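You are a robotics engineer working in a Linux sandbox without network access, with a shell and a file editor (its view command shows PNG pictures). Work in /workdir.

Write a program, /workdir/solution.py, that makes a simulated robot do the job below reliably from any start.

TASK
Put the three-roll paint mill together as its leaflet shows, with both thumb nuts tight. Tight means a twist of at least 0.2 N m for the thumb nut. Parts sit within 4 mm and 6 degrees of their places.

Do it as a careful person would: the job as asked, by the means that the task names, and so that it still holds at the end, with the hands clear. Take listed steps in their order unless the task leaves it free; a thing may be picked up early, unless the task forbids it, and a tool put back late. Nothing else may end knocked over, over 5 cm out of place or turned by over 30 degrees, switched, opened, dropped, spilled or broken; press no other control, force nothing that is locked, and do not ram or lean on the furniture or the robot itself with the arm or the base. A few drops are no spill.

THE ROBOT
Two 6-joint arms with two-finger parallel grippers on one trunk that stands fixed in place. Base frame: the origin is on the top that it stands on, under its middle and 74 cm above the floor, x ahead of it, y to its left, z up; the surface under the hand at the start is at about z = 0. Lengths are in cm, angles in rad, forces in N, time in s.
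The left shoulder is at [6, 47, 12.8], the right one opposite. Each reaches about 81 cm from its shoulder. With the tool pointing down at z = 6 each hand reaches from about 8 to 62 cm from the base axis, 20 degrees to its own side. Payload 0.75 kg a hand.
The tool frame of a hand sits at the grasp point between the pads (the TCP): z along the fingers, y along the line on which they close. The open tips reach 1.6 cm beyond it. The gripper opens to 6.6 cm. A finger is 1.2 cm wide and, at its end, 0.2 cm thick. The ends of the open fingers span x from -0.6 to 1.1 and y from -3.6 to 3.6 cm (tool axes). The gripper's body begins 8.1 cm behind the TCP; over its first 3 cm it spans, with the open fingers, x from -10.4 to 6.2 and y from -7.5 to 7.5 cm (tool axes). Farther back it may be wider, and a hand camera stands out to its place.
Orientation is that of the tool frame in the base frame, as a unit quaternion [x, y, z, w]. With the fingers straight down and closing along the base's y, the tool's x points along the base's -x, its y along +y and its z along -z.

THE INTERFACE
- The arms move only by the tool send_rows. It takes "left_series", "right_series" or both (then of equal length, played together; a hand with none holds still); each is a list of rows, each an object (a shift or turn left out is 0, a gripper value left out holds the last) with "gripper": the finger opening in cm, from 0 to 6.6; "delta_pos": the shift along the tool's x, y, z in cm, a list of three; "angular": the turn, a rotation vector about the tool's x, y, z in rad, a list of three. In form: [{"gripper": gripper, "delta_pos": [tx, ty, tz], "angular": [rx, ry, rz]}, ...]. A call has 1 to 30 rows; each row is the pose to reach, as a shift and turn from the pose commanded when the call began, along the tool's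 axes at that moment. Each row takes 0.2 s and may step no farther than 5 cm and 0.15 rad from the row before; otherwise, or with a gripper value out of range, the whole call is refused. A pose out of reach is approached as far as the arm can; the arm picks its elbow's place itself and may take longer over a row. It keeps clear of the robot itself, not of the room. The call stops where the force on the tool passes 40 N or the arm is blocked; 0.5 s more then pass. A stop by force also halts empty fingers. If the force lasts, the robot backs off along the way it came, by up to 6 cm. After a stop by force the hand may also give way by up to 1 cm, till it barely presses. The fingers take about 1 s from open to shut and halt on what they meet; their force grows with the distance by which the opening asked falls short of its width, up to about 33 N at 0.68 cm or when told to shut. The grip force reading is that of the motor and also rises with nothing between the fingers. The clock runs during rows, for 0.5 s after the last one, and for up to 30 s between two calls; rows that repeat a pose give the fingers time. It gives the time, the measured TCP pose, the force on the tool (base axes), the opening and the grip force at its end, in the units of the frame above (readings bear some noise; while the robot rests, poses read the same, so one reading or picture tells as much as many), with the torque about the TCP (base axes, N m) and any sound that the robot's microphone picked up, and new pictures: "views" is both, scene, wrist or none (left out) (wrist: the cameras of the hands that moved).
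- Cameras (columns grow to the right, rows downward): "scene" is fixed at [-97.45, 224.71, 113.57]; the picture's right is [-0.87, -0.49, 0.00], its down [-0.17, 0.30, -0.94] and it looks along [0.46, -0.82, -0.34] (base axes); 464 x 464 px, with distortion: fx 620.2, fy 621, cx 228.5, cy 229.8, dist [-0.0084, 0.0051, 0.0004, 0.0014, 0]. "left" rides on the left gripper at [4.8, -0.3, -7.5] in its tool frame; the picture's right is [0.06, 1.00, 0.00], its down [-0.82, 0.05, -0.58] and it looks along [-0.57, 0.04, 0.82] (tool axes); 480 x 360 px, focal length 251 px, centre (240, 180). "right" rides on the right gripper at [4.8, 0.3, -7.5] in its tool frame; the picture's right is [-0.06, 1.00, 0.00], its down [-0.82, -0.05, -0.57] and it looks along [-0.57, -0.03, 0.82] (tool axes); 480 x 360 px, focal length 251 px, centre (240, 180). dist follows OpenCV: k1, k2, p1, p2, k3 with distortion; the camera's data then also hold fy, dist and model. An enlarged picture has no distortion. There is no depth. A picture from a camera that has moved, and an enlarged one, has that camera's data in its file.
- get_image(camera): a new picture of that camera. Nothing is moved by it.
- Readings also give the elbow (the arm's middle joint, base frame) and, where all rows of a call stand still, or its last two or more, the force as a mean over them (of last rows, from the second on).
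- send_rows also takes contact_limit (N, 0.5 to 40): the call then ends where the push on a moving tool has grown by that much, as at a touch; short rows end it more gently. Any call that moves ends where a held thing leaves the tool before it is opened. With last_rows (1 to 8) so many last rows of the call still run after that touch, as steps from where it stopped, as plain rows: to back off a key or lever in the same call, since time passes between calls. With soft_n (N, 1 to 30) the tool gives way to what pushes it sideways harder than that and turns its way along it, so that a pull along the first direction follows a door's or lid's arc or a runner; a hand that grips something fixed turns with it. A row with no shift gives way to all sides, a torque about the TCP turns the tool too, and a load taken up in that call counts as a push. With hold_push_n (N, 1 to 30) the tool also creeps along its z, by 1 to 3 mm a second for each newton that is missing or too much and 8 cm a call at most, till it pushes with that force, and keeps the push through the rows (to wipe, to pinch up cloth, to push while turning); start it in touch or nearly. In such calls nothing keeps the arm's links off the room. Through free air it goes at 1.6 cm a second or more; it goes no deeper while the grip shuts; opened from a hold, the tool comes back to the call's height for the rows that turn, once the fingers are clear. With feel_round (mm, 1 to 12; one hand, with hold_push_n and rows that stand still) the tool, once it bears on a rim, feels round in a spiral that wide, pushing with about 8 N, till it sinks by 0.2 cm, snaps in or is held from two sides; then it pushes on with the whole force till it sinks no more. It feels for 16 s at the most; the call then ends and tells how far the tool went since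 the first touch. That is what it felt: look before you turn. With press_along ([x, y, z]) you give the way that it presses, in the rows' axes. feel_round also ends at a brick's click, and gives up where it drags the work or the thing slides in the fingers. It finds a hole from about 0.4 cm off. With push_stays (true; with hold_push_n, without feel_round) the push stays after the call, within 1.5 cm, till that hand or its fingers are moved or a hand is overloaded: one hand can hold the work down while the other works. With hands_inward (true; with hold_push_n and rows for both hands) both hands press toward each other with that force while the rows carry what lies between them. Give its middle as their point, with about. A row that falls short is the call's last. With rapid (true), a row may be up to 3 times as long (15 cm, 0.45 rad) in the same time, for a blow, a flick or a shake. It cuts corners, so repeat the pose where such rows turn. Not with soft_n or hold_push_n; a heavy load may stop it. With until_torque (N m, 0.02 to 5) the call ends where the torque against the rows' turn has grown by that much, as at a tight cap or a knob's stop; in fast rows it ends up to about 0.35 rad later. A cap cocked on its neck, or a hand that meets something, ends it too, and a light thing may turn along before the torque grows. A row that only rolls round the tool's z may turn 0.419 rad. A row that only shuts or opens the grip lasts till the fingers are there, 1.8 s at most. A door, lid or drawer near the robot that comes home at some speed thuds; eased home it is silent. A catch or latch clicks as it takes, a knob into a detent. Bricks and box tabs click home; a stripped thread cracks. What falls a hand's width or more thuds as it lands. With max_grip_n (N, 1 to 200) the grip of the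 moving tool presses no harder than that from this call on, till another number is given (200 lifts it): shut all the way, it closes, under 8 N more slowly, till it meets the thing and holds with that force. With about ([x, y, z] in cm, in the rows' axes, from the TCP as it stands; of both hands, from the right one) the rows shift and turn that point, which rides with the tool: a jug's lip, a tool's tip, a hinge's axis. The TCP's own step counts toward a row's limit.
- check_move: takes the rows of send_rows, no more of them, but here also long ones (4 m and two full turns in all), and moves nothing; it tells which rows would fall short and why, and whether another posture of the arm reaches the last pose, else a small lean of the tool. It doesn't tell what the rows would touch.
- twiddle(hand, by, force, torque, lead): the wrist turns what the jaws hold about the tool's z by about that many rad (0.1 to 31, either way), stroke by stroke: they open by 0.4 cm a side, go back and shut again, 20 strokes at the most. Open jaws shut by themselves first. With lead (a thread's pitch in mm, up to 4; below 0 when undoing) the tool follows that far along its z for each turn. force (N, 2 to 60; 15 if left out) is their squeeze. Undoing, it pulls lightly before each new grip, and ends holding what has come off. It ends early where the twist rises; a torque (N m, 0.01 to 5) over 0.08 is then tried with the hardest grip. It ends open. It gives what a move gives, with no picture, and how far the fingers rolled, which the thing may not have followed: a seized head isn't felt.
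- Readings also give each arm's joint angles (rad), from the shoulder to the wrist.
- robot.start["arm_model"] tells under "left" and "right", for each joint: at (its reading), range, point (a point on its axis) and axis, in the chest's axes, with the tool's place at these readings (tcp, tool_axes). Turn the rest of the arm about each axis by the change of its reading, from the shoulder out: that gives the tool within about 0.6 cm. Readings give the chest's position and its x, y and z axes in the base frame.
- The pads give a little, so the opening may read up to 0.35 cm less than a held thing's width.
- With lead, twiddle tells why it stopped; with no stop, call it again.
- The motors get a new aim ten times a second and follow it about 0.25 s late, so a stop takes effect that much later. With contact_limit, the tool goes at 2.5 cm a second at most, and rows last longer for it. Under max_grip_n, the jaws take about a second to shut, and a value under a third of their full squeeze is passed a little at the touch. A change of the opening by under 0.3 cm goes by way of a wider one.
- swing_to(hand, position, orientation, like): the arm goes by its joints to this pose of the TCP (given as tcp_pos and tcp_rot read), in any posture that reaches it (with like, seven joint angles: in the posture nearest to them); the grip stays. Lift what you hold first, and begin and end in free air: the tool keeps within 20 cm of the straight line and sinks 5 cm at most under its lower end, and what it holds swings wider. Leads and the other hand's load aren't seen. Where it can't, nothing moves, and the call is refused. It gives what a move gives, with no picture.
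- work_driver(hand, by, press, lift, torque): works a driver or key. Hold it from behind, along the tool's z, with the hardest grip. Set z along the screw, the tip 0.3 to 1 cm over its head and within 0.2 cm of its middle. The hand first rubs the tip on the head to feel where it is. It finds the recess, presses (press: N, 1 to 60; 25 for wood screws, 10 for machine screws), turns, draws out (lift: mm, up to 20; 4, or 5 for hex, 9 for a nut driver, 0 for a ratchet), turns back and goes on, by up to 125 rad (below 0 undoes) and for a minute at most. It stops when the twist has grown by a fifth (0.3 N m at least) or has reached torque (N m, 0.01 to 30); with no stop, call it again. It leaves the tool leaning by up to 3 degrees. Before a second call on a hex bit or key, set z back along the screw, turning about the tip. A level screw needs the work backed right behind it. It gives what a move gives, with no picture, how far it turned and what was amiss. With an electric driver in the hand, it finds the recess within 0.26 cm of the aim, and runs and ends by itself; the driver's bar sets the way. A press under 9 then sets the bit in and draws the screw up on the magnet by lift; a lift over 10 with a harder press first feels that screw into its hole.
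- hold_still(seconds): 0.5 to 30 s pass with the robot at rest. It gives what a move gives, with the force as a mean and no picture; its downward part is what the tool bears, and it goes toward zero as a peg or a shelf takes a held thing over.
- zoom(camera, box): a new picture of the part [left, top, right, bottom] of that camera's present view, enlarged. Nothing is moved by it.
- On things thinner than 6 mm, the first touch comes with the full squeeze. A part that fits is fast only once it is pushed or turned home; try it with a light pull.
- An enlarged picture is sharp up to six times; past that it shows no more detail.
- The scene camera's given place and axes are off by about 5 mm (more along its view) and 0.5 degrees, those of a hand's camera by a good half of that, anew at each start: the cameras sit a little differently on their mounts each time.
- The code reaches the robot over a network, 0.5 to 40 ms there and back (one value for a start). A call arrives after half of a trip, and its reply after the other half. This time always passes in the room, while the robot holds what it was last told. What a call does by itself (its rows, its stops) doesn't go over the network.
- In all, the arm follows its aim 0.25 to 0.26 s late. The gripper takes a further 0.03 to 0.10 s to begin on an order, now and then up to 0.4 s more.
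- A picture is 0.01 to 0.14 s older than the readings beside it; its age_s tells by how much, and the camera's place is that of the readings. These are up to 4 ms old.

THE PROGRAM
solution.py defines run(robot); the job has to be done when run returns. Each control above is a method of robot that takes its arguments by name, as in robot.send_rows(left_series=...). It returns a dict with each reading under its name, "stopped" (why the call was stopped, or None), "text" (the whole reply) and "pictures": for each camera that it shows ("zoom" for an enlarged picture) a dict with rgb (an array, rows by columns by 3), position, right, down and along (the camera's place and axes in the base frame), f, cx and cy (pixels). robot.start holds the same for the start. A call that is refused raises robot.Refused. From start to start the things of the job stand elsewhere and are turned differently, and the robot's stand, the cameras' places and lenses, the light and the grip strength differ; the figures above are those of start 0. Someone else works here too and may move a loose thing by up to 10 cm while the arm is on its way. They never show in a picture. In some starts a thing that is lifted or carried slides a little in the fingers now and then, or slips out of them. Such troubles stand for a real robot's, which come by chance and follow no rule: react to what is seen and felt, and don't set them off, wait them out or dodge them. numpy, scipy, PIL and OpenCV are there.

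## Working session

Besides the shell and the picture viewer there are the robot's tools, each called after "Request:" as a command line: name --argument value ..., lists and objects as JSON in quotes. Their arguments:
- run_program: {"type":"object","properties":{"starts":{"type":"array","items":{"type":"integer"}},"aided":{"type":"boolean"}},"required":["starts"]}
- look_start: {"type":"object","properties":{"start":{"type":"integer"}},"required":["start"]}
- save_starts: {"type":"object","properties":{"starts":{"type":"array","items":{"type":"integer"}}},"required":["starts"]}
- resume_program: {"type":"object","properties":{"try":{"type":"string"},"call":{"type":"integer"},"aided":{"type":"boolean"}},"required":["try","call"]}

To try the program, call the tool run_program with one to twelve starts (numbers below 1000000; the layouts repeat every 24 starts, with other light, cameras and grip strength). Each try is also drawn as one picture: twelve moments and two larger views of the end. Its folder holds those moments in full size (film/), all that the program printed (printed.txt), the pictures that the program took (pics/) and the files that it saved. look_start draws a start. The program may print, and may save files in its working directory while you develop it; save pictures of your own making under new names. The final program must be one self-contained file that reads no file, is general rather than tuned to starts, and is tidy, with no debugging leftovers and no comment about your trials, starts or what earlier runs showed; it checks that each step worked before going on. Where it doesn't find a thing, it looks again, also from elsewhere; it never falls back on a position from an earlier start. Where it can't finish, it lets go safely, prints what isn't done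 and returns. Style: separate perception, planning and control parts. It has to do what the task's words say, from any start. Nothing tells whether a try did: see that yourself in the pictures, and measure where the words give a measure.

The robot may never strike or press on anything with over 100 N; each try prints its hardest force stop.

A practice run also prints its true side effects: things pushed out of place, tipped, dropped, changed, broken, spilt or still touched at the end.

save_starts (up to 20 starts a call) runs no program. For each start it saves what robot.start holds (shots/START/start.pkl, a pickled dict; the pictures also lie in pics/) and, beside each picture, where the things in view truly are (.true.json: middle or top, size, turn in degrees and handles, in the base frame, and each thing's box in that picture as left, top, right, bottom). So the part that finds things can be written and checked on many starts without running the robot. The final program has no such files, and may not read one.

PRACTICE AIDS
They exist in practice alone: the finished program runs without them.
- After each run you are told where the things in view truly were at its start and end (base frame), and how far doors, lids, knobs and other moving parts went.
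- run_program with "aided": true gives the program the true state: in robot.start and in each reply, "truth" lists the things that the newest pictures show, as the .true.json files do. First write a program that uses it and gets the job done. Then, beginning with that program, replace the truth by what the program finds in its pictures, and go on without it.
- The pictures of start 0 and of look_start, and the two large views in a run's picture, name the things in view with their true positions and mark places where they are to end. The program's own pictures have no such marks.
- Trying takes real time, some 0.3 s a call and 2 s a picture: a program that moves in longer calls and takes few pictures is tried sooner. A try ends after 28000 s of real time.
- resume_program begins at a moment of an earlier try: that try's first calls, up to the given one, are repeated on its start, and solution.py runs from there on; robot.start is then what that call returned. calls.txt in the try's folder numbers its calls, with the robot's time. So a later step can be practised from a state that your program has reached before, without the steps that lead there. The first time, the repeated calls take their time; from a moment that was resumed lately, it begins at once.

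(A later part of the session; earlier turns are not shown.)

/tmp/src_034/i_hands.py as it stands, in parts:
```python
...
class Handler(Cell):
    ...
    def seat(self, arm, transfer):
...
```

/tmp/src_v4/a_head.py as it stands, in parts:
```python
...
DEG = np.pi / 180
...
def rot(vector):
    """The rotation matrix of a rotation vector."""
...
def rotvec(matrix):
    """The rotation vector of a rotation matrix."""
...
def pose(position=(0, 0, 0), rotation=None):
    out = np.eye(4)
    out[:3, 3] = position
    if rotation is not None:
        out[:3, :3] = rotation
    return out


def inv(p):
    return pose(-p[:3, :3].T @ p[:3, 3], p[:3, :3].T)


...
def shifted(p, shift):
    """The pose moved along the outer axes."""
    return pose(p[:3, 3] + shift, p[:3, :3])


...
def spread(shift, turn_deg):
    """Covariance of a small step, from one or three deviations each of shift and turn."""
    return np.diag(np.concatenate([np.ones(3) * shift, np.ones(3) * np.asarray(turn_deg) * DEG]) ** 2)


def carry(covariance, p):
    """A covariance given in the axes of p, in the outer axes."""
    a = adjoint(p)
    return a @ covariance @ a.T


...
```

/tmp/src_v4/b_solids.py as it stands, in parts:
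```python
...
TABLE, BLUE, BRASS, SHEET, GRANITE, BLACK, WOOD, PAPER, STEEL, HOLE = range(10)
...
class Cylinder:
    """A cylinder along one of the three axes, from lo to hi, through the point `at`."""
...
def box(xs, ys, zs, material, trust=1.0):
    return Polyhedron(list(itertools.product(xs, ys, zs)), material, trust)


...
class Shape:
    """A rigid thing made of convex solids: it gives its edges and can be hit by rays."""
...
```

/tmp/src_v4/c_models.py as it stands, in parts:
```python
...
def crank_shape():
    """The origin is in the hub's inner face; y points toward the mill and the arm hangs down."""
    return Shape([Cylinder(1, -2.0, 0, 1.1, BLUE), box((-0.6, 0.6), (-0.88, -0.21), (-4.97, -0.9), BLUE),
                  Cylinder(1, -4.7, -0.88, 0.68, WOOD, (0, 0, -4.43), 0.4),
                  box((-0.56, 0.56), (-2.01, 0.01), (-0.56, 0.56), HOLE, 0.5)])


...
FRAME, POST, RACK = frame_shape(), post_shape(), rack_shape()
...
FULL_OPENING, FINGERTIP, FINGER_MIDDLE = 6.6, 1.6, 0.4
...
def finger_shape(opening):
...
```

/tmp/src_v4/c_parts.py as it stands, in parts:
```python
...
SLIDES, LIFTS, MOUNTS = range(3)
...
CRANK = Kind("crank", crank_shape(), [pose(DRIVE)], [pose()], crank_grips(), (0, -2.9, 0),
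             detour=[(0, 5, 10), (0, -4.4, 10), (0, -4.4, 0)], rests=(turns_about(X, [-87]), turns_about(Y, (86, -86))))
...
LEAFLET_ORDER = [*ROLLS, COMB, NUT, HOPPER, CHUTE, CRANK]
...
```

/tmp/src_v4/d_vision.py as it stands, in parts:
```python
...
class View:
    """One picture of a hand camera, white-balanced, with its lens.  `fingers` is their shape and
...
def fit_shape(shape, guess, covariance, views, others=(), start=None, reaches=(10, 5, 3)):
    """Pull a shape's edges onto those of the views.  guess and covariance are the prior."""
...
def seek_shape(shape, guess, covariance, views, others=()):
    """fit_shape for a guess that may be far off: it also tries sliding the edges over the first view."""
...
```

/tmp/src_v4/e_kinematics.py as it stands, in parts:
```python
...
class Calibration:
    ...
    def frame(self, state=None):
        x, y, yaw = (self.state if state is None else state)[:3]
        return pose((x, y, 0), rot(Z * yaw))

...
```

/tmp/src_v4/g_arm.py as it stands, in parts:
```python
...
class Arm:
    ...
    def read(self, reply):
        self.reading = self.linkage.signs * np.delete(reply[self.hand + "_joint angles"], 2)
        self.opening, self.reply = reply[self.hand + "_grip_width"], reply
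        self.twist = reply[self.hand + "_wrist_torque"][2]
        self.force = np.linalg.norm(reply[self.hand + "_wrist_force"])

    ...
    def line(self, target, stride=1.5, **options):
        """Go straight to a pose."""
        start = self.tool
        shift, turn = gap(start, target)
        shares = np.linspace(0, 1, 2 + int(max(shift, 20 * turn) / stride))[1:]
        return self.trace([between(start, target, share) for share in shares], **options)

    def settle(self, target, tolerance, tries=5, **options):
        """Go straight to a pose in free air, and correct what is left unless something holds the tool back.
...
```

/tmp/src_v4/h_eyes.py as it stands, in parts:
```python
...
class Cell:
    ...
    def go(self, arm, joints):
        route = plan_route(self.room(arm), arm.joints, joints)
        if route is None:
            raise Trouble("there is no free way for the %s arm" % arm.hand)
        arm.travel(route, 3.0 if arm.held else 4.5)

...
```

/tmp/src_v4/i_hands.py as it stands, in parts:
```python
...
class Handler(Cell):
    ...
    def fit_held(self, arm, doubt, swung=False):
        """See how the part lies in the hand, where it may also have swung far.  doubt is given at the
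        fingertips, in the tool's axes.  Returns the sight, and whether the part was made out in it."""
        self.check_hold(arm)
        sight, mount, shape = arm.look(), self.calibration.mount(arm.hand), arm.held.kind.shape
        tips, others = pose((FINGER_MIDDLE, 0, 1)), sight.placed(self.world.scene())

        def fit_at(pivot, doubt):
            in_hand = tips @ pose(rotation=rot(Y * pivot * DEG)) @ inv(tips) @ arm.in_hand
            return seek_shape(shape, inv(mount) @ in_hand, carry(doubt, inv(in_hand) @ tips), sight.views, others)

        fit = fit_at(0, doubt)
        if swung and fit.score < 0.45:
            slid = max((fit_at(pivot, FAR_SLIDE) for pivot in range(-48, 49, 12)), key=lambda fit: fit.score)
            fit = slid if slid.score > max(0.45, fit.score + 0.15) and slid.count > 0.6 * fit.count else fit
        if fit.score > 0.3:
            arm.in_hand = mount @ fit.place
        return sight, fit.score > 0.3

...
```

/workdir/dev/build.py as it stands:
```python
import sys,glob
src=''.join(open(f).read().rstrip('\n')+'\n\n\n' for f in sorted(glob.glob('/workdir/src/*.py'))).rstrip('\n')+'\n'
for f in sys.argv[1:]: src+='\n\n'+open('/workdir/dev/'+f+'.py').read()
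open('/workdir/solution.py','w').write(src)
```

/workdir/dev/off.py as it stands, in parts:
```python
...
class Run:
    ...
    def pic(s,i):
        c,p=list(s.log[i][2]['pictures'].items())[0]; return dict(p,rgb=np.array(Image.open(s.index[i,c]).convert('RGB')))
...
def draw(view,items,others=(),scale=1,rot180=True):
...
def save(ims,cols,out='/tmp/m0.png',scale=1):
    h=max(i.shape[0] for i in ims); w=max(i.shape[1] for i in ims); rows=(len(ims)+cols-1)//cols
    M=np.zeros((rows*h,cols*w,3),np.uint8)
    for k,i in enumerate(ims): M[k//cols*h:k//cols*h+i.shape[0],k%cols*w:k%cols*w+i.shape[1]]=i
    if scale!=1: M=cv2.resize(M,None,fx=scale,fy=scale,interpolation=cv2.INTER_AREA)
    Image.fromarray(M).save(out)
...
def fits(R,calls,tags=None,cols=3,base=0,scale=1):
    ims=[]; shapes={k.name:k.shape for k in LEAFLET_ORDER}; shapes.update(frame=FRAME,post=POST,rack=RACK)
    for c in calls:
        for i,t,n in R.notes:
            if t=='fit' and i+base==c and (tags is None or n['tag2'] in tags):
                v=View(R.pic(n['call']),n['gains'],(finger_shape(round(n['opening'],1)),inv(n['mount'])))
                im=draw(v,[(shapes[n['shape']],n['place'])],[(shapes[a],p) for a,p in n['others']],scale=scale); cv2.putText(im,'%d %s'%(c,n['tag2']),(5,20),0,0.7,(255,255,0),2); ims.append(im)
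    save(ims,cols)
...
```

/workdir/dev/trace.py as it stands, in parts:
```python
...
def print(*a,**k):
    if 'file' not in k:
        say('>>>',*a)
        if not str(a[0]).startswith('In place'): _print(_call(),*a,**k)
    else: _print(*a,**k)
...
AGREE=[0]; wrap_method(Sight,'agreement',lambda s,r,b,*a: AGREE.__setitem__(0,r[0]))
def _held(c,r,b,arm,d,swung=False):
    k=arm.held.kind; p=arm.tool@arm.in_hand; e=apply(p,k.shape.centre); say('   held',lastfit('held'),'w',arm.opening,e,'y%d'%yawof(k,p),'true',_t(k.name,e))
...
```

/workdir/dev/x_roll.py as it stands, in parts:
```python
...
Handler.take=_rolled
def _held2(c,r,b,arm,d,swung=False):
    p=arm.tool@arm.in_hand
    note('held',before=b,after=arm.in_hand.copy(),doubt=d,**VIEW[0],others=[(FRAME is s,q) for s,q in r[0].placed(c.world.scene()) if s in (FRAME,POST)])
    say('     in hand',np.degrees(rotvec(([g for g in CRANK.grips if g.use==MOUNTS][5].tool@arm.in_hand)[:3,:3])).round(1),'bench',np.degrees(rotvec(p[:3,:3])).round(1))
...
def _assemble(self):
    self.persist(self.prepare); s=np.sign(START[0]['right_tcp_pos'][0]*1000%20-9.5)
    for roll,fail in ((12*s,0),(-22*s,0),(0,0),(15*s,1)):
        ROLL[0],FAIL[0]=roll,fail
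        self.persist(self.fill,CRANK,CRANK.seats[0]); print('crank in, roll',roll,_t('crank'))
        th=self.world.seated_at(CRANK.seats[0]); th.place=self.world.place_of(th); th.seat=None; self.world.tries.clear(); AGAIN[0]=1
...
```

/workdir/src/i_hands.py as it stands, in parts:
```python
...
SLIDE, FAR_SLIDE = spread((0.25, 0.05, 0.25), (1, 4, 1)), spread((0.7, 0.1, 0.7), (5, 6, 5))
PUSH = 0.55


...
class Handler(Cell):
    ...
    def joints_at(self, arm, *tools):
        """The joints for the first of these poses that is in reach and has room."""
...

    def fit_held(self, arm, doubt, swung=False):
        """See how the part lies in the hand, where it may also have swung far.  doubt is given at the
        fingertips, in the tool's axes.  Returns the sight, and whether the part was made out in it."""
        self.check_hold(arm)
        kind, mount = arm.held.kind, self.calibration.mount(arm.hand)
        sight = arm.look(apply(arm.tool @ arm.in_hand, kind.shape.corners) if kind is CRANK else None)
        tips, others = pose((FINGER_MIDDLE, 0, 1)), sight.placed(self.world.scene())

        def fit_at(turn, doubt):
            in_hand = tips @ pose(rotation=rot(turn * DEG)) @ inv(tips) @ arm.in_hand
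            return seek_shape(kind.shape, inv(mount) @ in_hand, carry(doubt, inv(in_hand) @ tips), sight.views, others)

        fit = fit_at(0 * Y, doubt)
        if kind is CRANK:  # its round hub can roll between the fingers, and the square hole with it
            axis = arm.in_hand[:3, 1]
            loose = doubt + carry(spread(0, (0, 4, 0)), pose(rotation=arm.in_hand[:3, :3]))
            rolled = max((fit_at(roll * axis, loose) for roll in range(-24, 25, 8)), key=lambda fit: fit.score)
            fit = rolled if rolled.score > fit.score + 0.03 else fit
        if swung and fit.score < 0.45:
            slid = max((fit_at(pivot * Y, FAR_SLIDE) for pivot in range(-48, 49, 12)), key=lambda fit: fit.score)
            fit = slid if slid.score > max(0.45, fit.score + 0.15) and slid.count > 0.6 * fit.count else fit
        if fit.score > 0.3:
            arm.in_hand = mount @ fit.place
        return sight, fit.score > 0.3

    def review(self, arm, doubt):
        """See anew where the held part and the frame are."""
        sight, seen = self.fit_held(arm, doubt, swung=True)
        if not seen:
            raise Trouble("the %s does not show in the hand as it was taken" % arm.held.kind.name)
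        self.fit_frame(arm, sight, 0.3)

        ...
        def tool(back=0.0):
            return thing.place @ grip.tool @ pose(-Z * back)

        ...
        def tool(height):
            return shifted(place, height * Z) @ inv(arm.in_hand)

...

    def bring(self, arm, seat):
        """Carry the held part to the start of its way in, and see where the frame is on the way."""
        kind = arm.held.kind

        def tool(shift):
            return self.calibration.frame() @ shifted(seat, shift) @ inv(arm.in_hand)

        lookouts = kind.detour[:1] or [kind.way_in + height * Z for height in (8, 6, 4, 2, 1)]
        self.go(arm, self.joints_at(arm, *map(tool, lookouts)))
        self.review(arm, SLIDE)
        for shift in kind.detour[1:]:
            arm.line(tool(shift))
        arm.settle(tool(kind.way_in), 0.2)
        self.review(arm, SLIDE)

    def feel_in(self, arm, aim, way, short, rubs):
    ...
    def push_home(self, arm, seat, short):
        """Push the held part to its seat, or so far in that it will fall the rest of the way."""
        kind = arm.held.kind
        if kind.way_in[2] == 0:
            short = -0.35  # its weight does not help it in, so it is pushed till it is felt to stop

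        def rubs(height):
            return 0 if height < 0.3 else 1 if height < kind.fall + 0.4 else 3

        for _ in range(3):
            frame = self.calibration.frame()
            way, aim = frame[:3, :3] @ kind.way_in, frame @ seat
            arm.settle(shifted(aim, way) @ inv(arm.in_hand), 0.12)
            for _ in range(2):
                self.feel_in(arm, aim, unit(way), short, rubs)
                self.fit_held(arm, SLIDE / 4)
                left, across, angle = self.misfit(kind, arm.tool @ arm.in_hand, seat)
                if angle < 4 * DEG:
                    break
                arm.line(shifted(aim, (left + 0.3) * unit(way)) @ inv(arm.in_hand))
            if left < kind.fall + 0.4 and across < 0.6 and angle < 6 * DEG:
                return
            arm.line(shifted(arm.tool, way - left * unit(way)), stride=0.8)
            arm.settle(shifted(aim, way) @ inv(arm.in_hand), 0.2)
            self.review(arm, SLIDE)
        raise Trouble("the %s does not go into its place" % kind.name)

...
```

```bash
cd /workdir; cat > dev/roll_data.py <<'E'
exec(open('/workdir/dev/off.py').read())
G=[g for g in CRANK.grips if g.use==MOUNTS][5]; tips=pose((FINGER_MIDDLE,0,1))
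def load(run):
    R=Run(run); out={}
    for i,t,n in R.notes:
        if t=='held':
            F=(finger_shape(round(n['opening'],1)),inv(n['mount']))
            n['views']=[View(R.pic(n['call']+k),n['gains'],F) for k in range(n['nviews'])]
            n['scene']=[(FRAME if f else POST,q) for f,q in n['others']]; out[i]=n
    return out
def ang(h): return np.degrees(rotvec((G.tool@h)[:3,:3]))
A,B=load('071_start5011'),load('071_start5002')
def fit(n,h,doubt,views=None,shape=None): return seek_shape(shape or CRANK.shape,inv(n['mount'])@h,carry(doubt,inv(h)@tips),views or n['views'],n['scene'])
def at_roll(r): return inv(G.tool)@pose(rotation=rot(Y*r*DEG))
E
cat > /tmp/t1.py <<'E'
exec(open('/workdir/dev/roll_data.py').read())
ims=[]
for S,i,r in ((A,91,12),(A,95,12),(A,283,-22),(A,286,-22),(B,93,-12),(B,97,-12),(B,103,-12),(B,221,0)):
    n=S[i]; f=fit(n,at_roll(r),spread((0.2,0.1,0.2),(2,0.5,1)),n['views'][:1]); h=n['mount']@f.place
    g=fit_shape(CRANK.shape,f.place,carry(spread((0.1,0.1,0.1),(2,0.5,1)),inv(h)@tips),n['views'][1:],n['scene'])
    print(i,r,'%.2f %d'%(f.score,f.count),ang(h),(G.tool@h)[:3,3],'zoom %.2f %d'%(g.score,g.count),ang(n['mount']@g.place),(G.tool@n['mount']@g.place)[:3,3],n['views'][1].f)
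    ims.append(draw(n['views'][1],[(CRANK.shape,g.place)],n['scene'],rot180=False))
save(ims,4)
E
python3 /tmp/t1.py
```

```text
91 12 0.78 66 [ 0.09 13.15 -0.19] [-0.03 -0.08  0.1 ] zoom 0.47 165 [ 0.23 13.34 -0.49] [-0.02 -0.07  0.13] 813.1
95 12 0.68 73 [ 0.15 14.09 -0.11] [-0.03 -0.1   0.15] zoom 0.44 162 [ 0.24 15.44 -0.43] [-0.03 -0.08  0.2 ] 791.7
283 -22 0.67 83 [  0.01 -22.04  -0.05] [-0.   -0.08 -0.1 ] zoom 0.43 192 [  0.2  -21.36  -0.28] [-0.01 -0.07 -0.07] 813.1
286 -22 0.60 82 [  0.08 -21.9    0.1 ] [-0.   -0.08 -0.09] zoom 0.35 190 [  0.23 -22.43  -0.3 ] [-0.01 -0.08 -0.08] 813.1
93 -12 0.71 83 [ -0.38 -14.32  -0.02] [ 0.02 -0.17 -0.  ] zoom 0.43 173 [ -0.66 -14.62   0.12] [ 0.01 -0.15  0.03] 752.1
97 -12 0.61 85 [ -0.25 -12.79  -0.02] [ 0.01 -0.17 -0.  ] zoom 0.37 176 [ -0.54 -14.96  -0.  ] [ 0.01 -0.16  0.  ] 771.4
103 -12 0.58 77 [  0.29 -16.05   0.06] [ 0.03 -0.16  0.11] zoom 0.44 170 [  0.97 -17.02   0.31] [ 0.01 -0.16  0.13] 771.4
221 0 0.69 68 [ 0.05 -0.56 -0.23] [ 0.01 -0.05  0.11] zoom 0.49 128 [ 0.25 -0.83 -1.18] [ 0.03 -0.02  0.15] 752.1
```

View /tmp/m0.png

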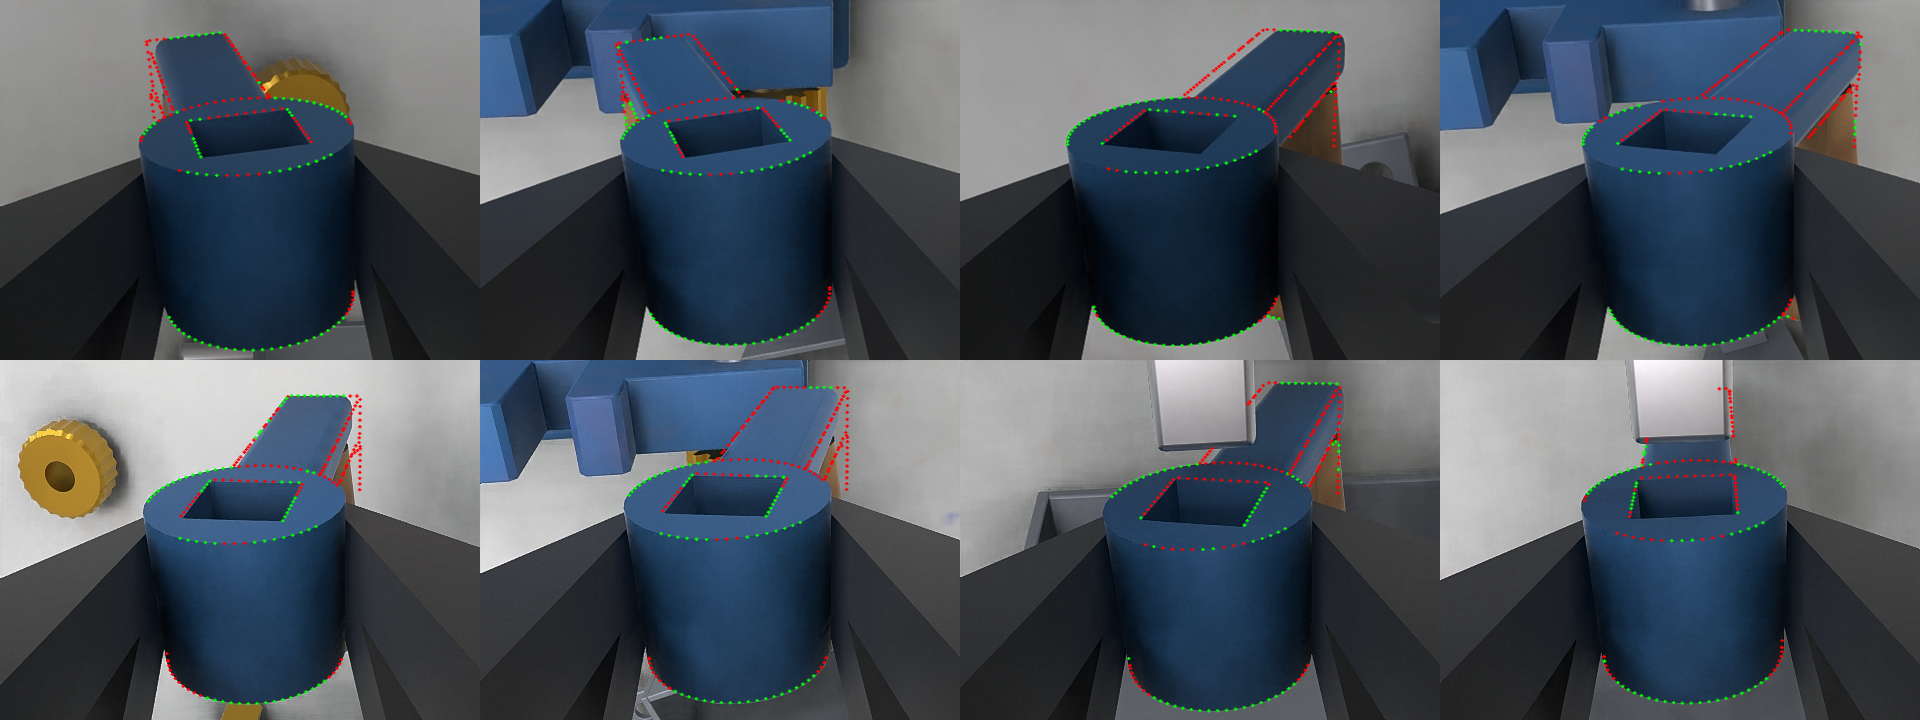

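```bash
cd /workdir; cat > /tmp/t2.py <<'E'
exec(open('/workdir/dev/roll_data.py').read())
def model(w=0.6,y0=-0.88,y1=-0.21,L=4.97,hole=0.56,hr=0.68):
    return Shape([Cylinder(1, -2.0, 0, 1.1, BLUE), box((-w, w), (y0, y1), (-L, -0.9), BLUE),
                  Cylinder(1, -4.7, y0, hr, WOOD, (0, 0, -4.43), 0.4), box((-hole, hole), (-2.01, 0.01), (-hole, hole), HOLE, 0.5)])
S=[(A[91],12),(A[95],12),(A[283],-22),(A[286],-22),(B[93],-12),(B[97],-12),(B[103],-14),(B[221],0),(B[212],0),(B[151],22),(B[278],-16),(B[334],None),(B[344],None)]
P=[fit(n,n['after'] if r is None else at_roll(r),spread((0.2,0.1,0.2),(2,0.5,1)),n['views'][:1]).place for n,r in S]
def merit(p,show=False):
    sh=model(**p); t=[]
    for (n,r),pl in zip(S,P):
        g=fit_shape(sh,pl,carry(spread((0.1,0.1,0.1),(2,0.7,1)),inv(n['mount']@pl)@tips),n['views'],n['scene'],reaches=(7,4,3)); t.append(g.score)
        if show: print(r,'%.2f %d'%(g.score,g.count),ang(n['mount']@g.place))
    return np.mean(t)
p=dict(w=0.6,y0=-0.88,y1=-0.21,L=4.97,hole=0.56,hr=0.68); best=merit(p); print(best)
for rnd in range(2):
    for k,ds in (('w',(-.12,-.08,-.04,.04)),('y1',(-.1,-.05,.05,.1,.2)),('y0',(-.1,.1,.2)),('L',(-.15,-.07,.07)),('hole',(-.04,-.02,.02)),('hr',(-.12,-.06,.06))):
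        c=[(merit(dict(p,**{k:p[k]+d})),p[k]+d) for d in ds]; print(k,[(round(a,3),round(b,2)) for a,b in c])
        if max(c)[0]>best+0.002: best,p[k]=max(c)
print(p,best); merit(p,True)
E
time python3 /tmp/t2.py
```

```text
0.5142441732028428
w [(np.float64(0.536), 0.48), (np.float64(0.543), 0.52), (np.float64(0.523), 0.56), (np.float64(0.498), 0.64)]
y1 [(np.float64(0.51), -0.31), (np.float64(0.541), -0.26), (np.float64(0.524), -0.16), (np.float64(0.52), -0.11), (np.float64(0.475), -0.01)]
y0 [(np.float64(0.542), -0.98), (np.float64(0.534), -0.78), (np.float64(0.529), -0.68)]
L [(np.float64(0.539), 4.82), (np.float64(0.542), 4.9), (np.float64(0.543), 5.04)]
hole [(np.float64(0.559), 0.52), (np.float64(0.571), 0.54), (np.float64(0.52), 0.58)]
hr [(np.float64(0.577), 0.56), (np.float64(0.576), 0.62), (np.float64(0.563), 0.74)]
w [(np.float64(0.521), 0.4), (np.float64(0.54), 0.44), (np.float64(0.568), 0.48), (np.float64(0.558), 0.56)]
y1 [(np.float64(0.537), -0.31), (np.float64(0.573), -0.26), (np.float64(0.554), -0.16), (np.float64(0.551), -0.11), (np.float64(0.506), -0.01)]
y0 [(np.float64(0.574), -0.98), (np.float64(0.57), -0.78), (np.float64(0.562), -0.68)]
L [(np.float64(0.576), 4.82), (np.float64(0.578), 4.9), (np.float64(0.569), 5.04)]
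hole [(np.float64(0.551), 0.5), (np.float64(0.565), 0.52), (np.float64(0.549), 0.56)]
hr [(np.float64(0.57), 0.44), (np.float64(0.572), 0.5), (np.float64(0.576), 0.62)]
{'w': 0.52, 'y0': -0.88, 'y1': -0.21, 'L': 4.97, 'hole': 0.54, 'hr': 0.56} 0.5766516569940742
12 0.62 230 [ 0.24 12.06 -0.34]
12 0.60 231 [ 0.27 16.09 -0.11]
-22 0.64 268 [  0.2  -23.01  -0.31]
-22 0.49 263 [  0.23 -22.81  -0.28]
-12 0.60 242 [ -0.66 -13.41   0.04]
-12 0.49 249 [ -0.55 -13.87  -0.09]
-14 0.55 250 [  1.02 -18.19   0.04]
0 0.64 182 [ 0.41  0.99 -0.8 ]
0 0.63 230 [ 0.27  0.74 -0.98]
22 0.60 266 [ 0.27 22.22 -0.08]
-16 0.63 259 [  0.03 -15.93  -0.17]
None 0.51 199 [-45.16   1.71  -0.8 ]
None 0.51 194 [-46.18   1.71  -0.63]
real	0m20.646s
user	0m19.755s
sys	0m0.427s
```

```bash
cd /workdir; sed -i 's/box((-0.6, 0.6), (-0.88, -0.21), (-4.97, -0.9), BLUE)/box((-0.52, 0.52), (-0.88, -0.21), (-4.97, -0.9), BLUE)/; s/box((-0.56, 0.56), (-2.01, 0.01), (-0.56, 0.56), HOLE, 0.5)/box((-0.54, 0.54), (-2.01, 0.01), (-0.54, 0.54), HOLE, 0.5)/' src/c_models.py; diff src/c_models.py /tmp/src_v4/c_models.py
cat >> dev/roll_data.py <<'E'
def samples():
    S=[('A%d'%i,A[i],r) for i,r in ((91,12),(95,12),(283,-22),(286,-22))]+[('B%d'%i,B[i],r) for i,r in ((93,-12),(97,-12),(103,-14),(151,22),(155,22),(212,0),(215,0),(221,0),(278,-15),(281,-15),(288,-15))]
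    S+=[('A%d'%i,A[i],0 if i<425 else 15) for i in A if 365<i<457 and A[i]['doubt'][4,4]>0.003]
    shapes={k.name:k.shape for k in LEAFLET_ORDER}; shapes.update(frame=FRAME,post=POST,rack=RACK)
    for run in sorted(glob.glob('/workdir/runs/06[45]_*')):
        R=Run(os.path.basename(run)); L=[(i,n) for i,t,n in R.notes if t=='fit' and n['tag2']=='held' and n['shape']=='crank'][:3]
        for i,n in L:
            F=(finger_shape(round(n['opening'],1)),inv(n['mount'])); n['views']=[View(R.pic(n['call']),n['gains'],F)]; n['scene']=[(shapes[a],p) for a,p in n['others']]
            S.append((run[-4:]+':%d'%i,n,0))
    D='/workdir/runs/070_start5011/pics/'; a=A[91]; F=(finger_shape(2.1),inv(a['mount']))
    for k,r in ((835,0),(838,11),(842,11),(857,11),(872,20),(887,20)):
        p=dict(json.load(open(D+'%s_right.json'%k)),rgb=np.array(Image.open(D+'%s_right.png'%k).convert('RGB')))
        S.append(('real%d'%k,dict(mount=a['mount'],views=[View(p,a['gains'],F)],scene=[]),r))
    return S
E
cat > /tmp/t3.py <<'E'
exec(open('/workdir/dev/roll_data.py').read())
import copy
res={}
for name,n,r in samples():
    def one(roll,pitch,seek=False):
        h=at_roll(roll); d=carry(spread((0.25,0.1,0.25),(3,pitch,1)),inv(h)@tips)
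        return (seek_shape if seek else fit_shape)(CRANK.shape,inv(n['mount'])@h,d,n['views'][:1],n['scene'],**({} if seek else dict(reaches=(7,4,3))))
    out=[]
    for label,pitch,seek in (('p2',2,False),('p4',4,False),('p4seek',4,True)):
        fs=[one(k,pitch,seek) for k in range(-24,25,6)]
        for key,crit in (('s',lambda f:f.score),('m',lambda f:(f.score-0.3)*f.count)):
            f=max(fs,key=crit); a=ang(n['mount']@f.place); res.setdefault(label+key,[]).append((a[0],a[1]-r)); out.append('%s %3.0f,%3.0f(%.2f)'%(label+key,a[0],a[1]-r,f.score))
    print('%-9s %3d'%(name,r),*out)
for k,v in res.items(): print(k,'rms',np.sqrt(np.mean(np.square(v),0)),'max',np.abs(v).max(0))
E
time python3 /tmp/t3.py
```

```text
76c76
<     return Shape([Cylinder(1, -2.0, 0, 1.1, BLUE), box((-0.52, 0.52), (-0.88, -0.21), (-4.97, -0.9), BLUE),
---
>     return Shape([Cylinder(1, -2.0, 0, 1.1, BLUE), box((-0.6, 0.6), (-0.88, -0.21), (-4.97, -0.9), BLUE),
78c78
<                   box((-0.54, 0.54), (-2.01, 0.01), (-0.54, 0.54), HOLE, 0.5)])
---
>                   box((-0.56, 0.56), (-2.01, 0.01), (-0.56, 0.56), HOLE, 0.5)])
A91        12 p2s   0,  0(0.73) p2m   0,  0(0.73) p4s   0,  0(0.73) p4m   0,  0(0.73) p4seeks   0, -0(0.75) p4seekm   0,  0(0.73)
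A95        12 p2s   0,  4(0.69) p2m   0,  4(0.69) p4s   0,  4(0.69) p4m   0,  4(0.69) p4seeks   0,  3(0.71) p4seekm   0,  3(0.71)
A283      -22 p2s   0, -1(0.81) p2m   0, -1(0.81) p4s   0, -1(0.81) p4m  -0, -0(0.80) p4seeks   0, -1(0.81) p4seekm  -0, -0(0.80)
A286      -22 p2s   0,  0(0.61) p2m   0,  0(0.61) p4s   0,  0(0.61) p4m   0,  0(0.61) p4seeks   0,  0(0.61) p4seekm   0,  0(0.61)
B93       -12 p2s  -1, -0(0.75) p2m  -1, -1(0.74) p4s  -1, -1(0.74) p4m  -1, -1(0.74) p4seeks  -1, -1(0.75) p4seekm  -1, -1(0.75)
B97       -12 p2s  -1,  4(0.57) p2m  -1,  4(0.57) p4s  -1,  4(0.56) p4m  -1,  4(0.56) p4seeks  -1, -2(0.59) p4seekm  -1, -2(0.59)
B103      -14 p2s  -4,  7(0.46) p2m  -4,  7(0.46) p4s  -6, 14(0.55) p4m  -6, -3(0.50) p4seeks   1, -4(0.65) p4seekm   1, -5(0.64)
B151       22 p2s   0, -0(0.71) p2m   0, -0(0.71) p4s   0, -0(0.72) p4m   0,  0(0.71) p4seeks   0, -0(0.72) p4seekm   0,  0(0.71)
B155       22 p2s   0, -1(0.71) p2m   0, -1(0.71) p4s   0, -1(0.71) p4m   0, -1(0.71) p4seeks   0, -1(0.73) p4seekm   0, -1(0.71)
B212        0 p2s   0,  0(0.77) p2m   0, -0(0.77) p4s   0,  0(0.76) p4m   0,  0(0.76) p4seeks   0,  0(0.76) p4seekm   0,  0(0.76)
B215        0 p2s   1, -2(0.68) p2m   1, -2(0.68) p4s   1, -2(0.68) p4m   1, -2(0.68) p4seeks   1, -2(0.68) p4seekm   1, -2(0.68)
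B221        0 p2s  -4,  1(0.55) p2m  -4,  1(0.55) p4s  -7, -0(0.67) p4m  -7, -0(0.67) p4seeks  -7,  3(0.68) p4seekm  -7,  3(0.68)
B278      -15 p2s  -0, -1(0.74) p2m  -0, -1(0.74) p4s  -0, -1(0.74) p4m  -0, -1(0.74) p4seeks  -0, -1(0.74) p4seekm  -0, -1(0.74)
B281      -15 p2s   1, 24(0.61) p2m  -0, -2(0.60) p4s  -0, -2(0.60) p4m  -0, -2(0.60) p4seeks   1, 24(0.64) p4seekm  -0, -2(0.60)
B288      -15 p2s  -0, 15(0.59) p2m  -0, 15(0.59) p4s  -7, 15(0.66) p4m  -7, 15(0.66) p4seeks  -7, 15(0.66) p4seekm  -7, 15(0.66)
A390        0 p2s   0,  0(0.79) p2m   0,  0(0.79) p4s   0, -0(0.80) p4m   0, -0(0.80) p4seeks   0, -0(0.80) p4seekm   0, -0(0.80)
A393        0 p2s  -3, -1(0.57) p2m  -3, -1(0.57) p4s  -4, 14(0.53) p4m  -4, 14(0.53) p4seeks   4, -3(0.74) p4seekm   4, -3(0.74)
A398        0 p2s  -3,  0(0.78) p2m  -3,  0(0.78) p4s  -3, -1(0.76) p4m  -3, -1(0.76) p4seeks  -3, -1(0.76) p4seekm  -3, -1(0.76)
A446       15 p2s   0,  1(0.76) p2m   0,  1(0.76) p4s   0,  1(0.76) p4m   0,  1(0.76) p4seeks   0,  1(0.76) p4seekm   0,  1(0.76)
A450       15 p2s   1, -0(0.66) p2m   1, -0(0.66) p4s   1, -0(0.68) p4m   1, -0(0.68) p4seeks   1, -0(0.68) p4seekm   1, -0(0.68)
A456       15 p2s   0,  1(0.68) p2m   0,  1(0.68) p4s   0,  1(0.68) p4m   0,  1(0.68) p4seeks   0,  1(0.68) p4seekm   0,  1(0.68)
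t144:784    0 p2s   1, -1(0.78) p2m   1, -0(0.78) p4s   1, -1(0.77) p4m   1, -0(0.77) p4seeks   1, -1(0.77) p4seekm   1, -0(0.77)
t144:787    0 p2s   1,  1(0.68) p2m   1,  1(0.68) p4s   1,  1(0.68) p4m   1,  1(0.68) p4seeks   1,  1(0.68) p4seekm   1,  1(0.68)
t144:792    0 p2s  -4, -0(0.62) p2m  -4, -0(0.62) p4s  -6, -0(0.69) p4m  -6,  4(0.68) p4seeks  -6, -0(0.69) p4seekm  -6,  4(0.68)
2020:742    0 p2s   0, -0(0.77) p2m   0, -0(0.77) p4s   0, -0(0.78) p4m   0, -0(0.78) p4seeks   0, -0(0.78) p4seekm   0, -0(0.78)
2020:745    0 p2s   1, -1(0.62) p2m   1, -1(0.62) p4s   2, -1(0.66) p4m   2, -1(0.66) p4seeks   2, -1(0.66) p4seekm   2, -1(0.66)
2020:750    0 p2s  -1,  6(0.65) p2m  -1,  6(0.65) p4s  -7, -0(0.80) p4m  -7, -0(0.80) p4seeks  -7, -0(0.80) p4seekm  -7, -0(0.80)
2021:709    0 p2s   0,  0(0.74) p2m   0,  0(0.74) p4s   0,  0(0.74) p4m   0,  0(0.74) p4seeks   0,  0(0.74) p4seekm   0,  0(0.74)
2021:712    0 p2s   0, -2(0.57) p2m   0, -2(0.57) p4s   0, -1(0.60) p4m   0, -1(0.60) p4seeks   0, -1(0.60) p4seekm   0, -1(0.60)
2021:717    0 p2s  -5,  6(0.47) p2m  -5,  6(0.47) p4s  -7, -0(0.63) p4m  -7, -0(0.63) p4seeks  -7, -0(0.63) p4seekm  -7, -0(0.63)
2022:767    0 p2s   0,  1(0.78) p2m   1,  0(0.76) p4s   1, -1(0.77) p4m   1,  0(0.76) p4seeks   1,  1(0.79) p4seekm   1, -0(0.79)
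2022:770    0 p2s   1, -1(0.67) p2m   1, -1(0.67) p4s   1,  1(0.69) p4m   1,  1(0.69) p4seeks   1,  1(0.69) p4seekm   1,  1(0.69)
2022:775    0 p2s  -3,  0(0.55) p2m  -3,  0(0.55) p4s  -6, -0(0.71) p4m  -6, -0(0.71) p4seeks  -6, -0(0.71) p4seekm  -6, -0(0.71)
2023:742    0 p2s   0, -0(0.78) p2m   0, -1(0.76) p4s   0, -0(0.78) p4m   0, -1(0.76) p4seeks   0, -0(0.80) p4seekm   0, -1(0.76)
2023:745    0 p2s   1, -1(0.67) p2m   1, -1(0.67) p4s   1, -6(0.64) p4m   1, -6(0.64) p4seeks   1, -6(0.64) p4seekm   1, -6(0.64)
2023:750    0 p2s   0,  0(0.77) p2m   0,  0(0.77) p4s  -6, -1(0.70) p4m  -6, -1(0.70) p4seeks  -6, -1(0.70) p4seekm  -6, -1(0.70)
2024:779    0 p2s   0,  1(0.82) p2m   0, -1(0.81) p4s   0,  1(0.82) p4m   0, -1(0.81) p4seeks   0,  1(0.82) p4seekm   0, -1(0.81)
2024:782    0 p2s   0, -1(0.59) p2m   0, -1(0.59) p4s   0, -1(0.59) p4m   0, -1(0.59) p4seeks   0, -1(0.59) p4seekm   0, -1(0.59)
2024:787    0 p2s   0,  0(0.82) p2m   0,  0(0.82) p4s   0,  0(0.82) p4m   0,  0(0.82) p4seeks   0,  0(0.82) p4seekm   0,  0(0.82)
2025:816    0 p2s   0, -0(0.79) p2m   0, -0(0.79) p4s   0, -0(0.78) p4m   0, -0(0.78) p4seeks   0, -0(0.78) p4seekm   0, -0(0.78)
2025:819    0 p2s   0, -1(0.61) p2m   0, 23(0.58) p4s   0, -1(0.60) p4m   0, 23(0.58) p4seeks   2, -2(0.62) p4seekm   0, 23(0.58)
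2025:824    0 p2s   0,  5(0.75) p2m   0, -0(0.71) p4s   0,  5(0.77) p4m   0, -0(0.73) p4seeks   0,  5(0.77) p4seekm   0, -0(0.73)
2026:829    0 p2s   0,  1(0.79) p2m   0, -0(0.78) p4s   1, -0(0.80) p4m   1, -0(0.80) p4seeks   1, -0(0.80) p4seekm   1, -0(0.80)
2026:832    0 p2s   1, -2(0.65) p2m   1, -2(0.65) p4s   1, -2(0.65) p4m   1, -2(0.65) p4seeks   1, -2(0.65) p4seekm   1, -2(0.65)
2026:837    0 p2s  -5,  0(0.65) p2m  -5,  0(0.65) p4s  -7, -0(0.86) p4m  -7, -0(0.86) p4seeks  -7, -0(0.86) p4seekm  -7, -0(0.86)
real835     0 p2s   0, -1(0.75) p2m   0,  0(0.75) p4s   0,  0(0.76) p4m   0,  0(0.76) p4seeks   0,  0(0.76) p4seekm   0,  0(0.76)
real838    11 p2s   2,-20(0.58) p2m   2,-20(0.58) p4s   3,-10(0.56) p4m   3,-10(0.56) p4seeks   3,-10(0.56) p4seekm   3,-10(0.56)
real842    11 p2s  -4, -3(0.69) p2m  -4, -3(0.69) p4s  -5, -1(0.66) p4m  -5, -1(0.66) p4seeks  -5, -1(0.66) p4seekm  -5, -1(0.66)
real857    11 p2s  -4, -2(0.69) p2m  -4, -2(0.69) p4s  -5, -1(0.68) p4m  -5, -1(0.68) p4seeks  -5, -1(0.68) p4seekm  -5, -1(0.68)
real872    20 p2s  -2,  1(0.68) p2m  -2,  1(0.68) p4s  -2,  1(0.70) p4m  -2,  1(0.70) p4seeks  -2,  1(0.70) p4seekm  -2,  1(0.70)
real887    20 p2s  -2,  1(0.73) p2m  -2,  1(0.71) p4s  -2,  1(0.72) p4m  -2,  1(0.72) p4seeks  -2,  1(0.72) p4seekm  -2,  1(0.72)
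p2s rms [1.91 5.23] max [ 5.04 23.78]
p2m rms [1.9  5.11] max [ 5.04 22.98]
p4s rms [3.06 4.07] max [ 6.93 14.85]
p4m rms [3.04 4.82] max [ 6.93 23.21]
p4seeks rms [2.97 4.5 ] max [ 6.93 23.76]
p4seekm rms [2.95 4.42] max [ 6.93 23.21]
real	0m30.280s
user	0m28.432s
sys	0m0.604s
```

```bash
cd /workdir; cp /tmp/src_v4/i_hands.py src/i_hands.py; python3 - <<'E'
def sub(path,a,b):
    s=open(path).read(); assert s.count(a)==1,(path,a); open(path,'w').write(s.replace(a,b))
P='src/i_hands.py'
sub(P,'''PUSH = 0.55
''','''ROLLED, ROLLS_TRIED = spread((0.25, 0.05, 0.25), (3, 4, 2)), range(-24, 25, 6)
PUSH = 0.55
''')
sub(P,'''    def fit_held(self, arm, doubt, swung=False):
        """See how the part lies in the hand, where it may also have swung far.  doubt is given at the
        fingertips, in the tool's axes.  Returns the sight, and whether the part was made out in it."""
''','''    def fit_held(self, arm, doubt, swung=False, rolls=(0,)):
        """See how the part lies in the hand, where it may also have swung far, or rolled about its y by
        some degrees.  doubt is given at the fingertips, in the tool's axes.  Returns the sight, and
        whether the part was made out in it."""
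''')
sub(P,'''        def fit_at(pivot, doubt):
            in_hand = tips @ pose(rotation=rot(Y * pivot * DEG)) @ inv(tips) @ arm.in_hand
''','''        def fit_at(turn, doubt):
            in_hand = tips @ pose(rotation=rot(turn * DEG)) @ inv(tips) @ arm.in_hand
''')
sub(P,'''        fit = fit_at(0, doubt)
''','''        fits = {roll: fit_at(roll * arm.in_hand[:3, 1], doubt) for roll in rolls}
        fit = fits[max(rolls, key=lambda roll: fits[roll].score - 0.002 * abs(roll))]
''')
sub(P,'fit_at(pivot, FAR_SLIDE)','fit_at(pivot * Y, FAR_SLIDE)')
sub(P,'''    def bring(self, arm, seat):
        """Carry the held part to the start of its way in, and see where the frame is on the way."""
        kind = arm.held.kind

        def tool(shift):
            return self.calibration.frame() @ shifted(seat, shift) @ inv(arm.in_hand)

        lookouts = kind.detour[:1] or [kind.way_in + height * Z for height in (8, 6, 4, 2, 1)]
        self.go(arm, self.joints_at(arm, *map(tool, lookouts)))
        self.review(arm, SLIDE)
        for shift in kind.detour[1:]:
            arm.line(tool(shift))
        arm.settle(tool(kind.way_in), 0.2)
        self.review(arm, SLIDE)
''','''    def tool_before(self, arm, seat, shift):
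        """The tool's pose in which the held part is at a shift from its seat."""
        return self.calibration.frame() @ shifted(seat, shift) @ inv(arm.in_hand)

    def bring(self, arm, seat):
        """Carry the held part to the start of its way in, and see where the frame is on the way."""
        kind = arm.held.kind
        lookouts = kind.detour[:1] or [kind.way_in + height * Z for height in (8, 6, 4, 2, 1)]
        self.go(arm, self.joints_at(arm, *(self.tool_before(arm, seat, shift) for shift in lookouts)))
        self.review(arm, SLIDE)
        for shift in kind.detour[1:-1]:
            arm.line(self.tool_before(arm, seat, shift))
        self.line_up(arm, seat)

    def line_up(self, arm, seat):
        """Hold the part at the start of its way in, and see where it and the frame are.  The crank's round
        hub can roll in the fingers, which is seen further back, where its arm shows against the bench."""
        kind = arm.held.kind
        if kind is CRANK:
            arm.line(self.tool_before(arm, seat, kind.detour[-1]))
            self.fit_held(arm, ROLLED, swung=True, rolls=ROLLS_TRIED)
            self.joints_at(arm, self.tool_before(arm, seat, kind.way_in))  # a trouble if it has rolled too far
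        arm.settle(self.tool_before(arm, seat, kind.way_in), 0.2)
        self.review(arm, SLIDE / 16 if kind is CRANK else SLIDE)
''')
sub(P,'''            arm.settle(shifted(aim, way) @ inv(arm.in_hand), 0.2)
            self.review(arm, SLIDE)
''','''            self.line_up(arm, seat)
''')
E
sed -i 's/ROLLS_TRIED/HUB_ROLLS/g' src/i_hands.py; diff src/i_hands.py /tmp/src_v4/i_hands.py | head -5
sed -i 's/def _held(c,r,b,arm,d,swung=False):/def _held(c,r,b,arm,d,swung=False,rolls=0):/' dev/trace.py; sed -i 's/def _held2(c,r,b,arm,d,swung=False):/def _held2(c,r,b,arm,d,swung=False,rolls=0):/' dev/x_roll.py
cat > /tmp/t4.py <<'E'
exec(open('/workdir/dev/roll_data.py').read())
for name,n,ref in (('B334',B[334],B[334]),('B338',B[338],B[334]),('B344',B[344],B[334]),('A155',A[155],A[155]),('A159',A[159],A[155]),('A164',A[164],A[155]))+tuple(('A%d'%i,A[i],A[min(k for k in A if k>470)]) for i in A if i>470)[:3]:
    h=ref['after']; fs={}
    for roll in HUB_ROLLS: fs[roll]=fit(n,tips@pose(rotation=rot(roll*h[:3,1]*DEG))@inv(tips)@h,ROLLED,n['views'][:1])
    print(name,*['%d:%.0f(%.2f)'%(k,np.degrees(rotvec((inv(h)@n['mount']@f.place)[:3,:3]))[1],f.score) for k,f in fs.items()])
E
python3 /tmp/t4.py
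python3 - <<'E'
import glob,json,numpy as np
for s in range(24):
    T={}
    for f in glob.glob('/workdir/shots/%d/**/*.true.json'%s,recursive=True):
        d=json.load(open(f)); d=d if isinstance(d,list) else d.get('things',[])
        for t in d: T[(t['name'],round(t['centre'][0]))]=t['centre']
    c=[v for k,v in T.items() if 'crank' in k[0]]
    if not c: continue
    y=c[0][1]+30
    near=sorted((round(float(np.hypot(v[0]-41.4,v[1]-(y-17))),1),k[0]) for k,v in T.items() if 'crank' not in k[0])[:2]
    print(s,round(y),near)
E
```

```text
6d5
< ROLLED, HUB_ROLLS = spread((0.25, 0.05, 0.25), (3, 4, 2)), range(-24, 25, 6)
53,56c52,54
<     def fit_held(self, arm, doubt, swung=False, rolls=(0,)):
<         """See how the part lies in the hand, where it may also have swung far, or rolled about its y by
B334 -24:-24(0.55) -18:-18(0.54) -12:-12(0.51) -6:-2(0.55) 0:-0(0.58) 6:1(0.56) 12:13(0.48) 18:18(0.55) 24:24(0.57)
B338 -24:-24(0.53) -18:-18(0.54) -12:-11(0.46) -6:-3(0.54) 0:0(0.58) 6:1(0.54) 12:11(0.46) 18:18(0.51) 24:24(0.52)
B344 -24:-24(0.58) -18:-18(0.59) -12:-11(0.53) -6:-1(0.61) 0:-0(0.64) 6:1(0.63) 12:12(0.52) 18:18(0.57) 24:24(0.55)
A155 -24:-24(0.18) -18:-18(0.19) -12:-11(0.25) -6:-1(0.56) 0:-0(0.55) 6:0(0.59) 12:11(0.35) 18:17(0.23) 24:23(0.20)
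A159 -24:-24(0.20) -18:-17(0.31) -12:-4(0.50) -6:-1(0.71) 0:-0(0.72) 6:1(0.71) 12:11(0.37) 18:17(0.30) 24:21(0.29)
A164 -24:-22(0.32) -18:-11(0.35) -12:-10(0.38) -6:-1(0.72) 0:-0(0.74) 6:1(0.76) 12:13(0.37) 18:19(0.32) 24:26(0.35)
A499 -24:-24(0.16) -18:-18(0.23) -12:-12(0.25) -6:-1(0.53) 0:-0(0.56) 6:2(0.58) 12:12(0.33) 18:17(0.26) 24:24(0.20)
A503 -24:-22(0.27) -18:-15(0.32) -12:-12(0.31) -6:-1(0.73) 0:-0(0.69) 6:1(0.71) 12:13(0.38) 18:18(0.30) 24:21(0.29)
A508 -24:-23(0.33) -18:-19(0.32) -12:-10(0.40) -6:-1(0.72) 0:-0(0.81) 6:1(0.76) 12:10(0.40) 18:18(0.37) 24:26(0.34)
0 -4 [(6.7, 'bearing comb'), (8.0, 'steel hopper')]
1 -4 [(19.6, 'steel apron chute'), (21.2, 'bearing comb')]
2 -14 [(6.1, 'thumb nut'), (7.7, 'steel hopper')]
3 -4 [(5.8, 'bearing comb'), (9.3, 'steel hopper')]
4 -9 [(15.8, 'thumb nut'), (17.4, 'steel hopper')]
5 -4 [(4.3, 'steel hopper'), (9.3, 'thumb nut')]
6 -4 [(6.4, 'thumb nut'), (6.9, 'steel hopper')]
7 -4 [(3.2, 'steel hopper'), (14.4, 'thumb nut')]
8 -4 [(7.0, 'thumb nut'), (9.6, 'steel hopper')]
9 -4 [(10.0, 'steel hopper'), (10.6, 'bearing comb')]
10 -4 [(0.9, 'steel hopper'), (12.3, 'thumb nut')]
11 -9 [(4.8, 'steel hopper'), (12.3, 'thumb nut')]
12 -4 [(3.7, 'steel hopper'), (10.7, 'thumb nut')]
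13 -4 [(3.9, 'bearing comb'), (11.8, 'thumb nut')]
14 -4 [(2.1, 'bearing comb'), (7.9, 'thumb nut')]
15 -4 [(3.7, 'steel hopper'), (7.4, 'thumb nut')]
16 -4 [(2.6, 'steel hopper'), (12.6, 'thumb nut')]
17 -4 [(4.5, 'steel hopper'), (18.7, 'bearing comb')]
18 -4 [(1.7, 'steel hopper'), (13.3, 'bearing comb')]
19 -4 [(4.1, 'steel hopper'), (9.3, 'thumb nut')]
```

```bash
cd /workdir; sed -i 's/((12\*s,0),(-22\*s,0),(0,0),(15\*s,1))/((11*s,0),(-20*s,0),(0,0),(-7*s,0),(15*s,1))/' dev/x_roll.py; python3 dev/build.py rec trace x_roll; python3 -m py_compile solution.py
```

```text
(no output)
```

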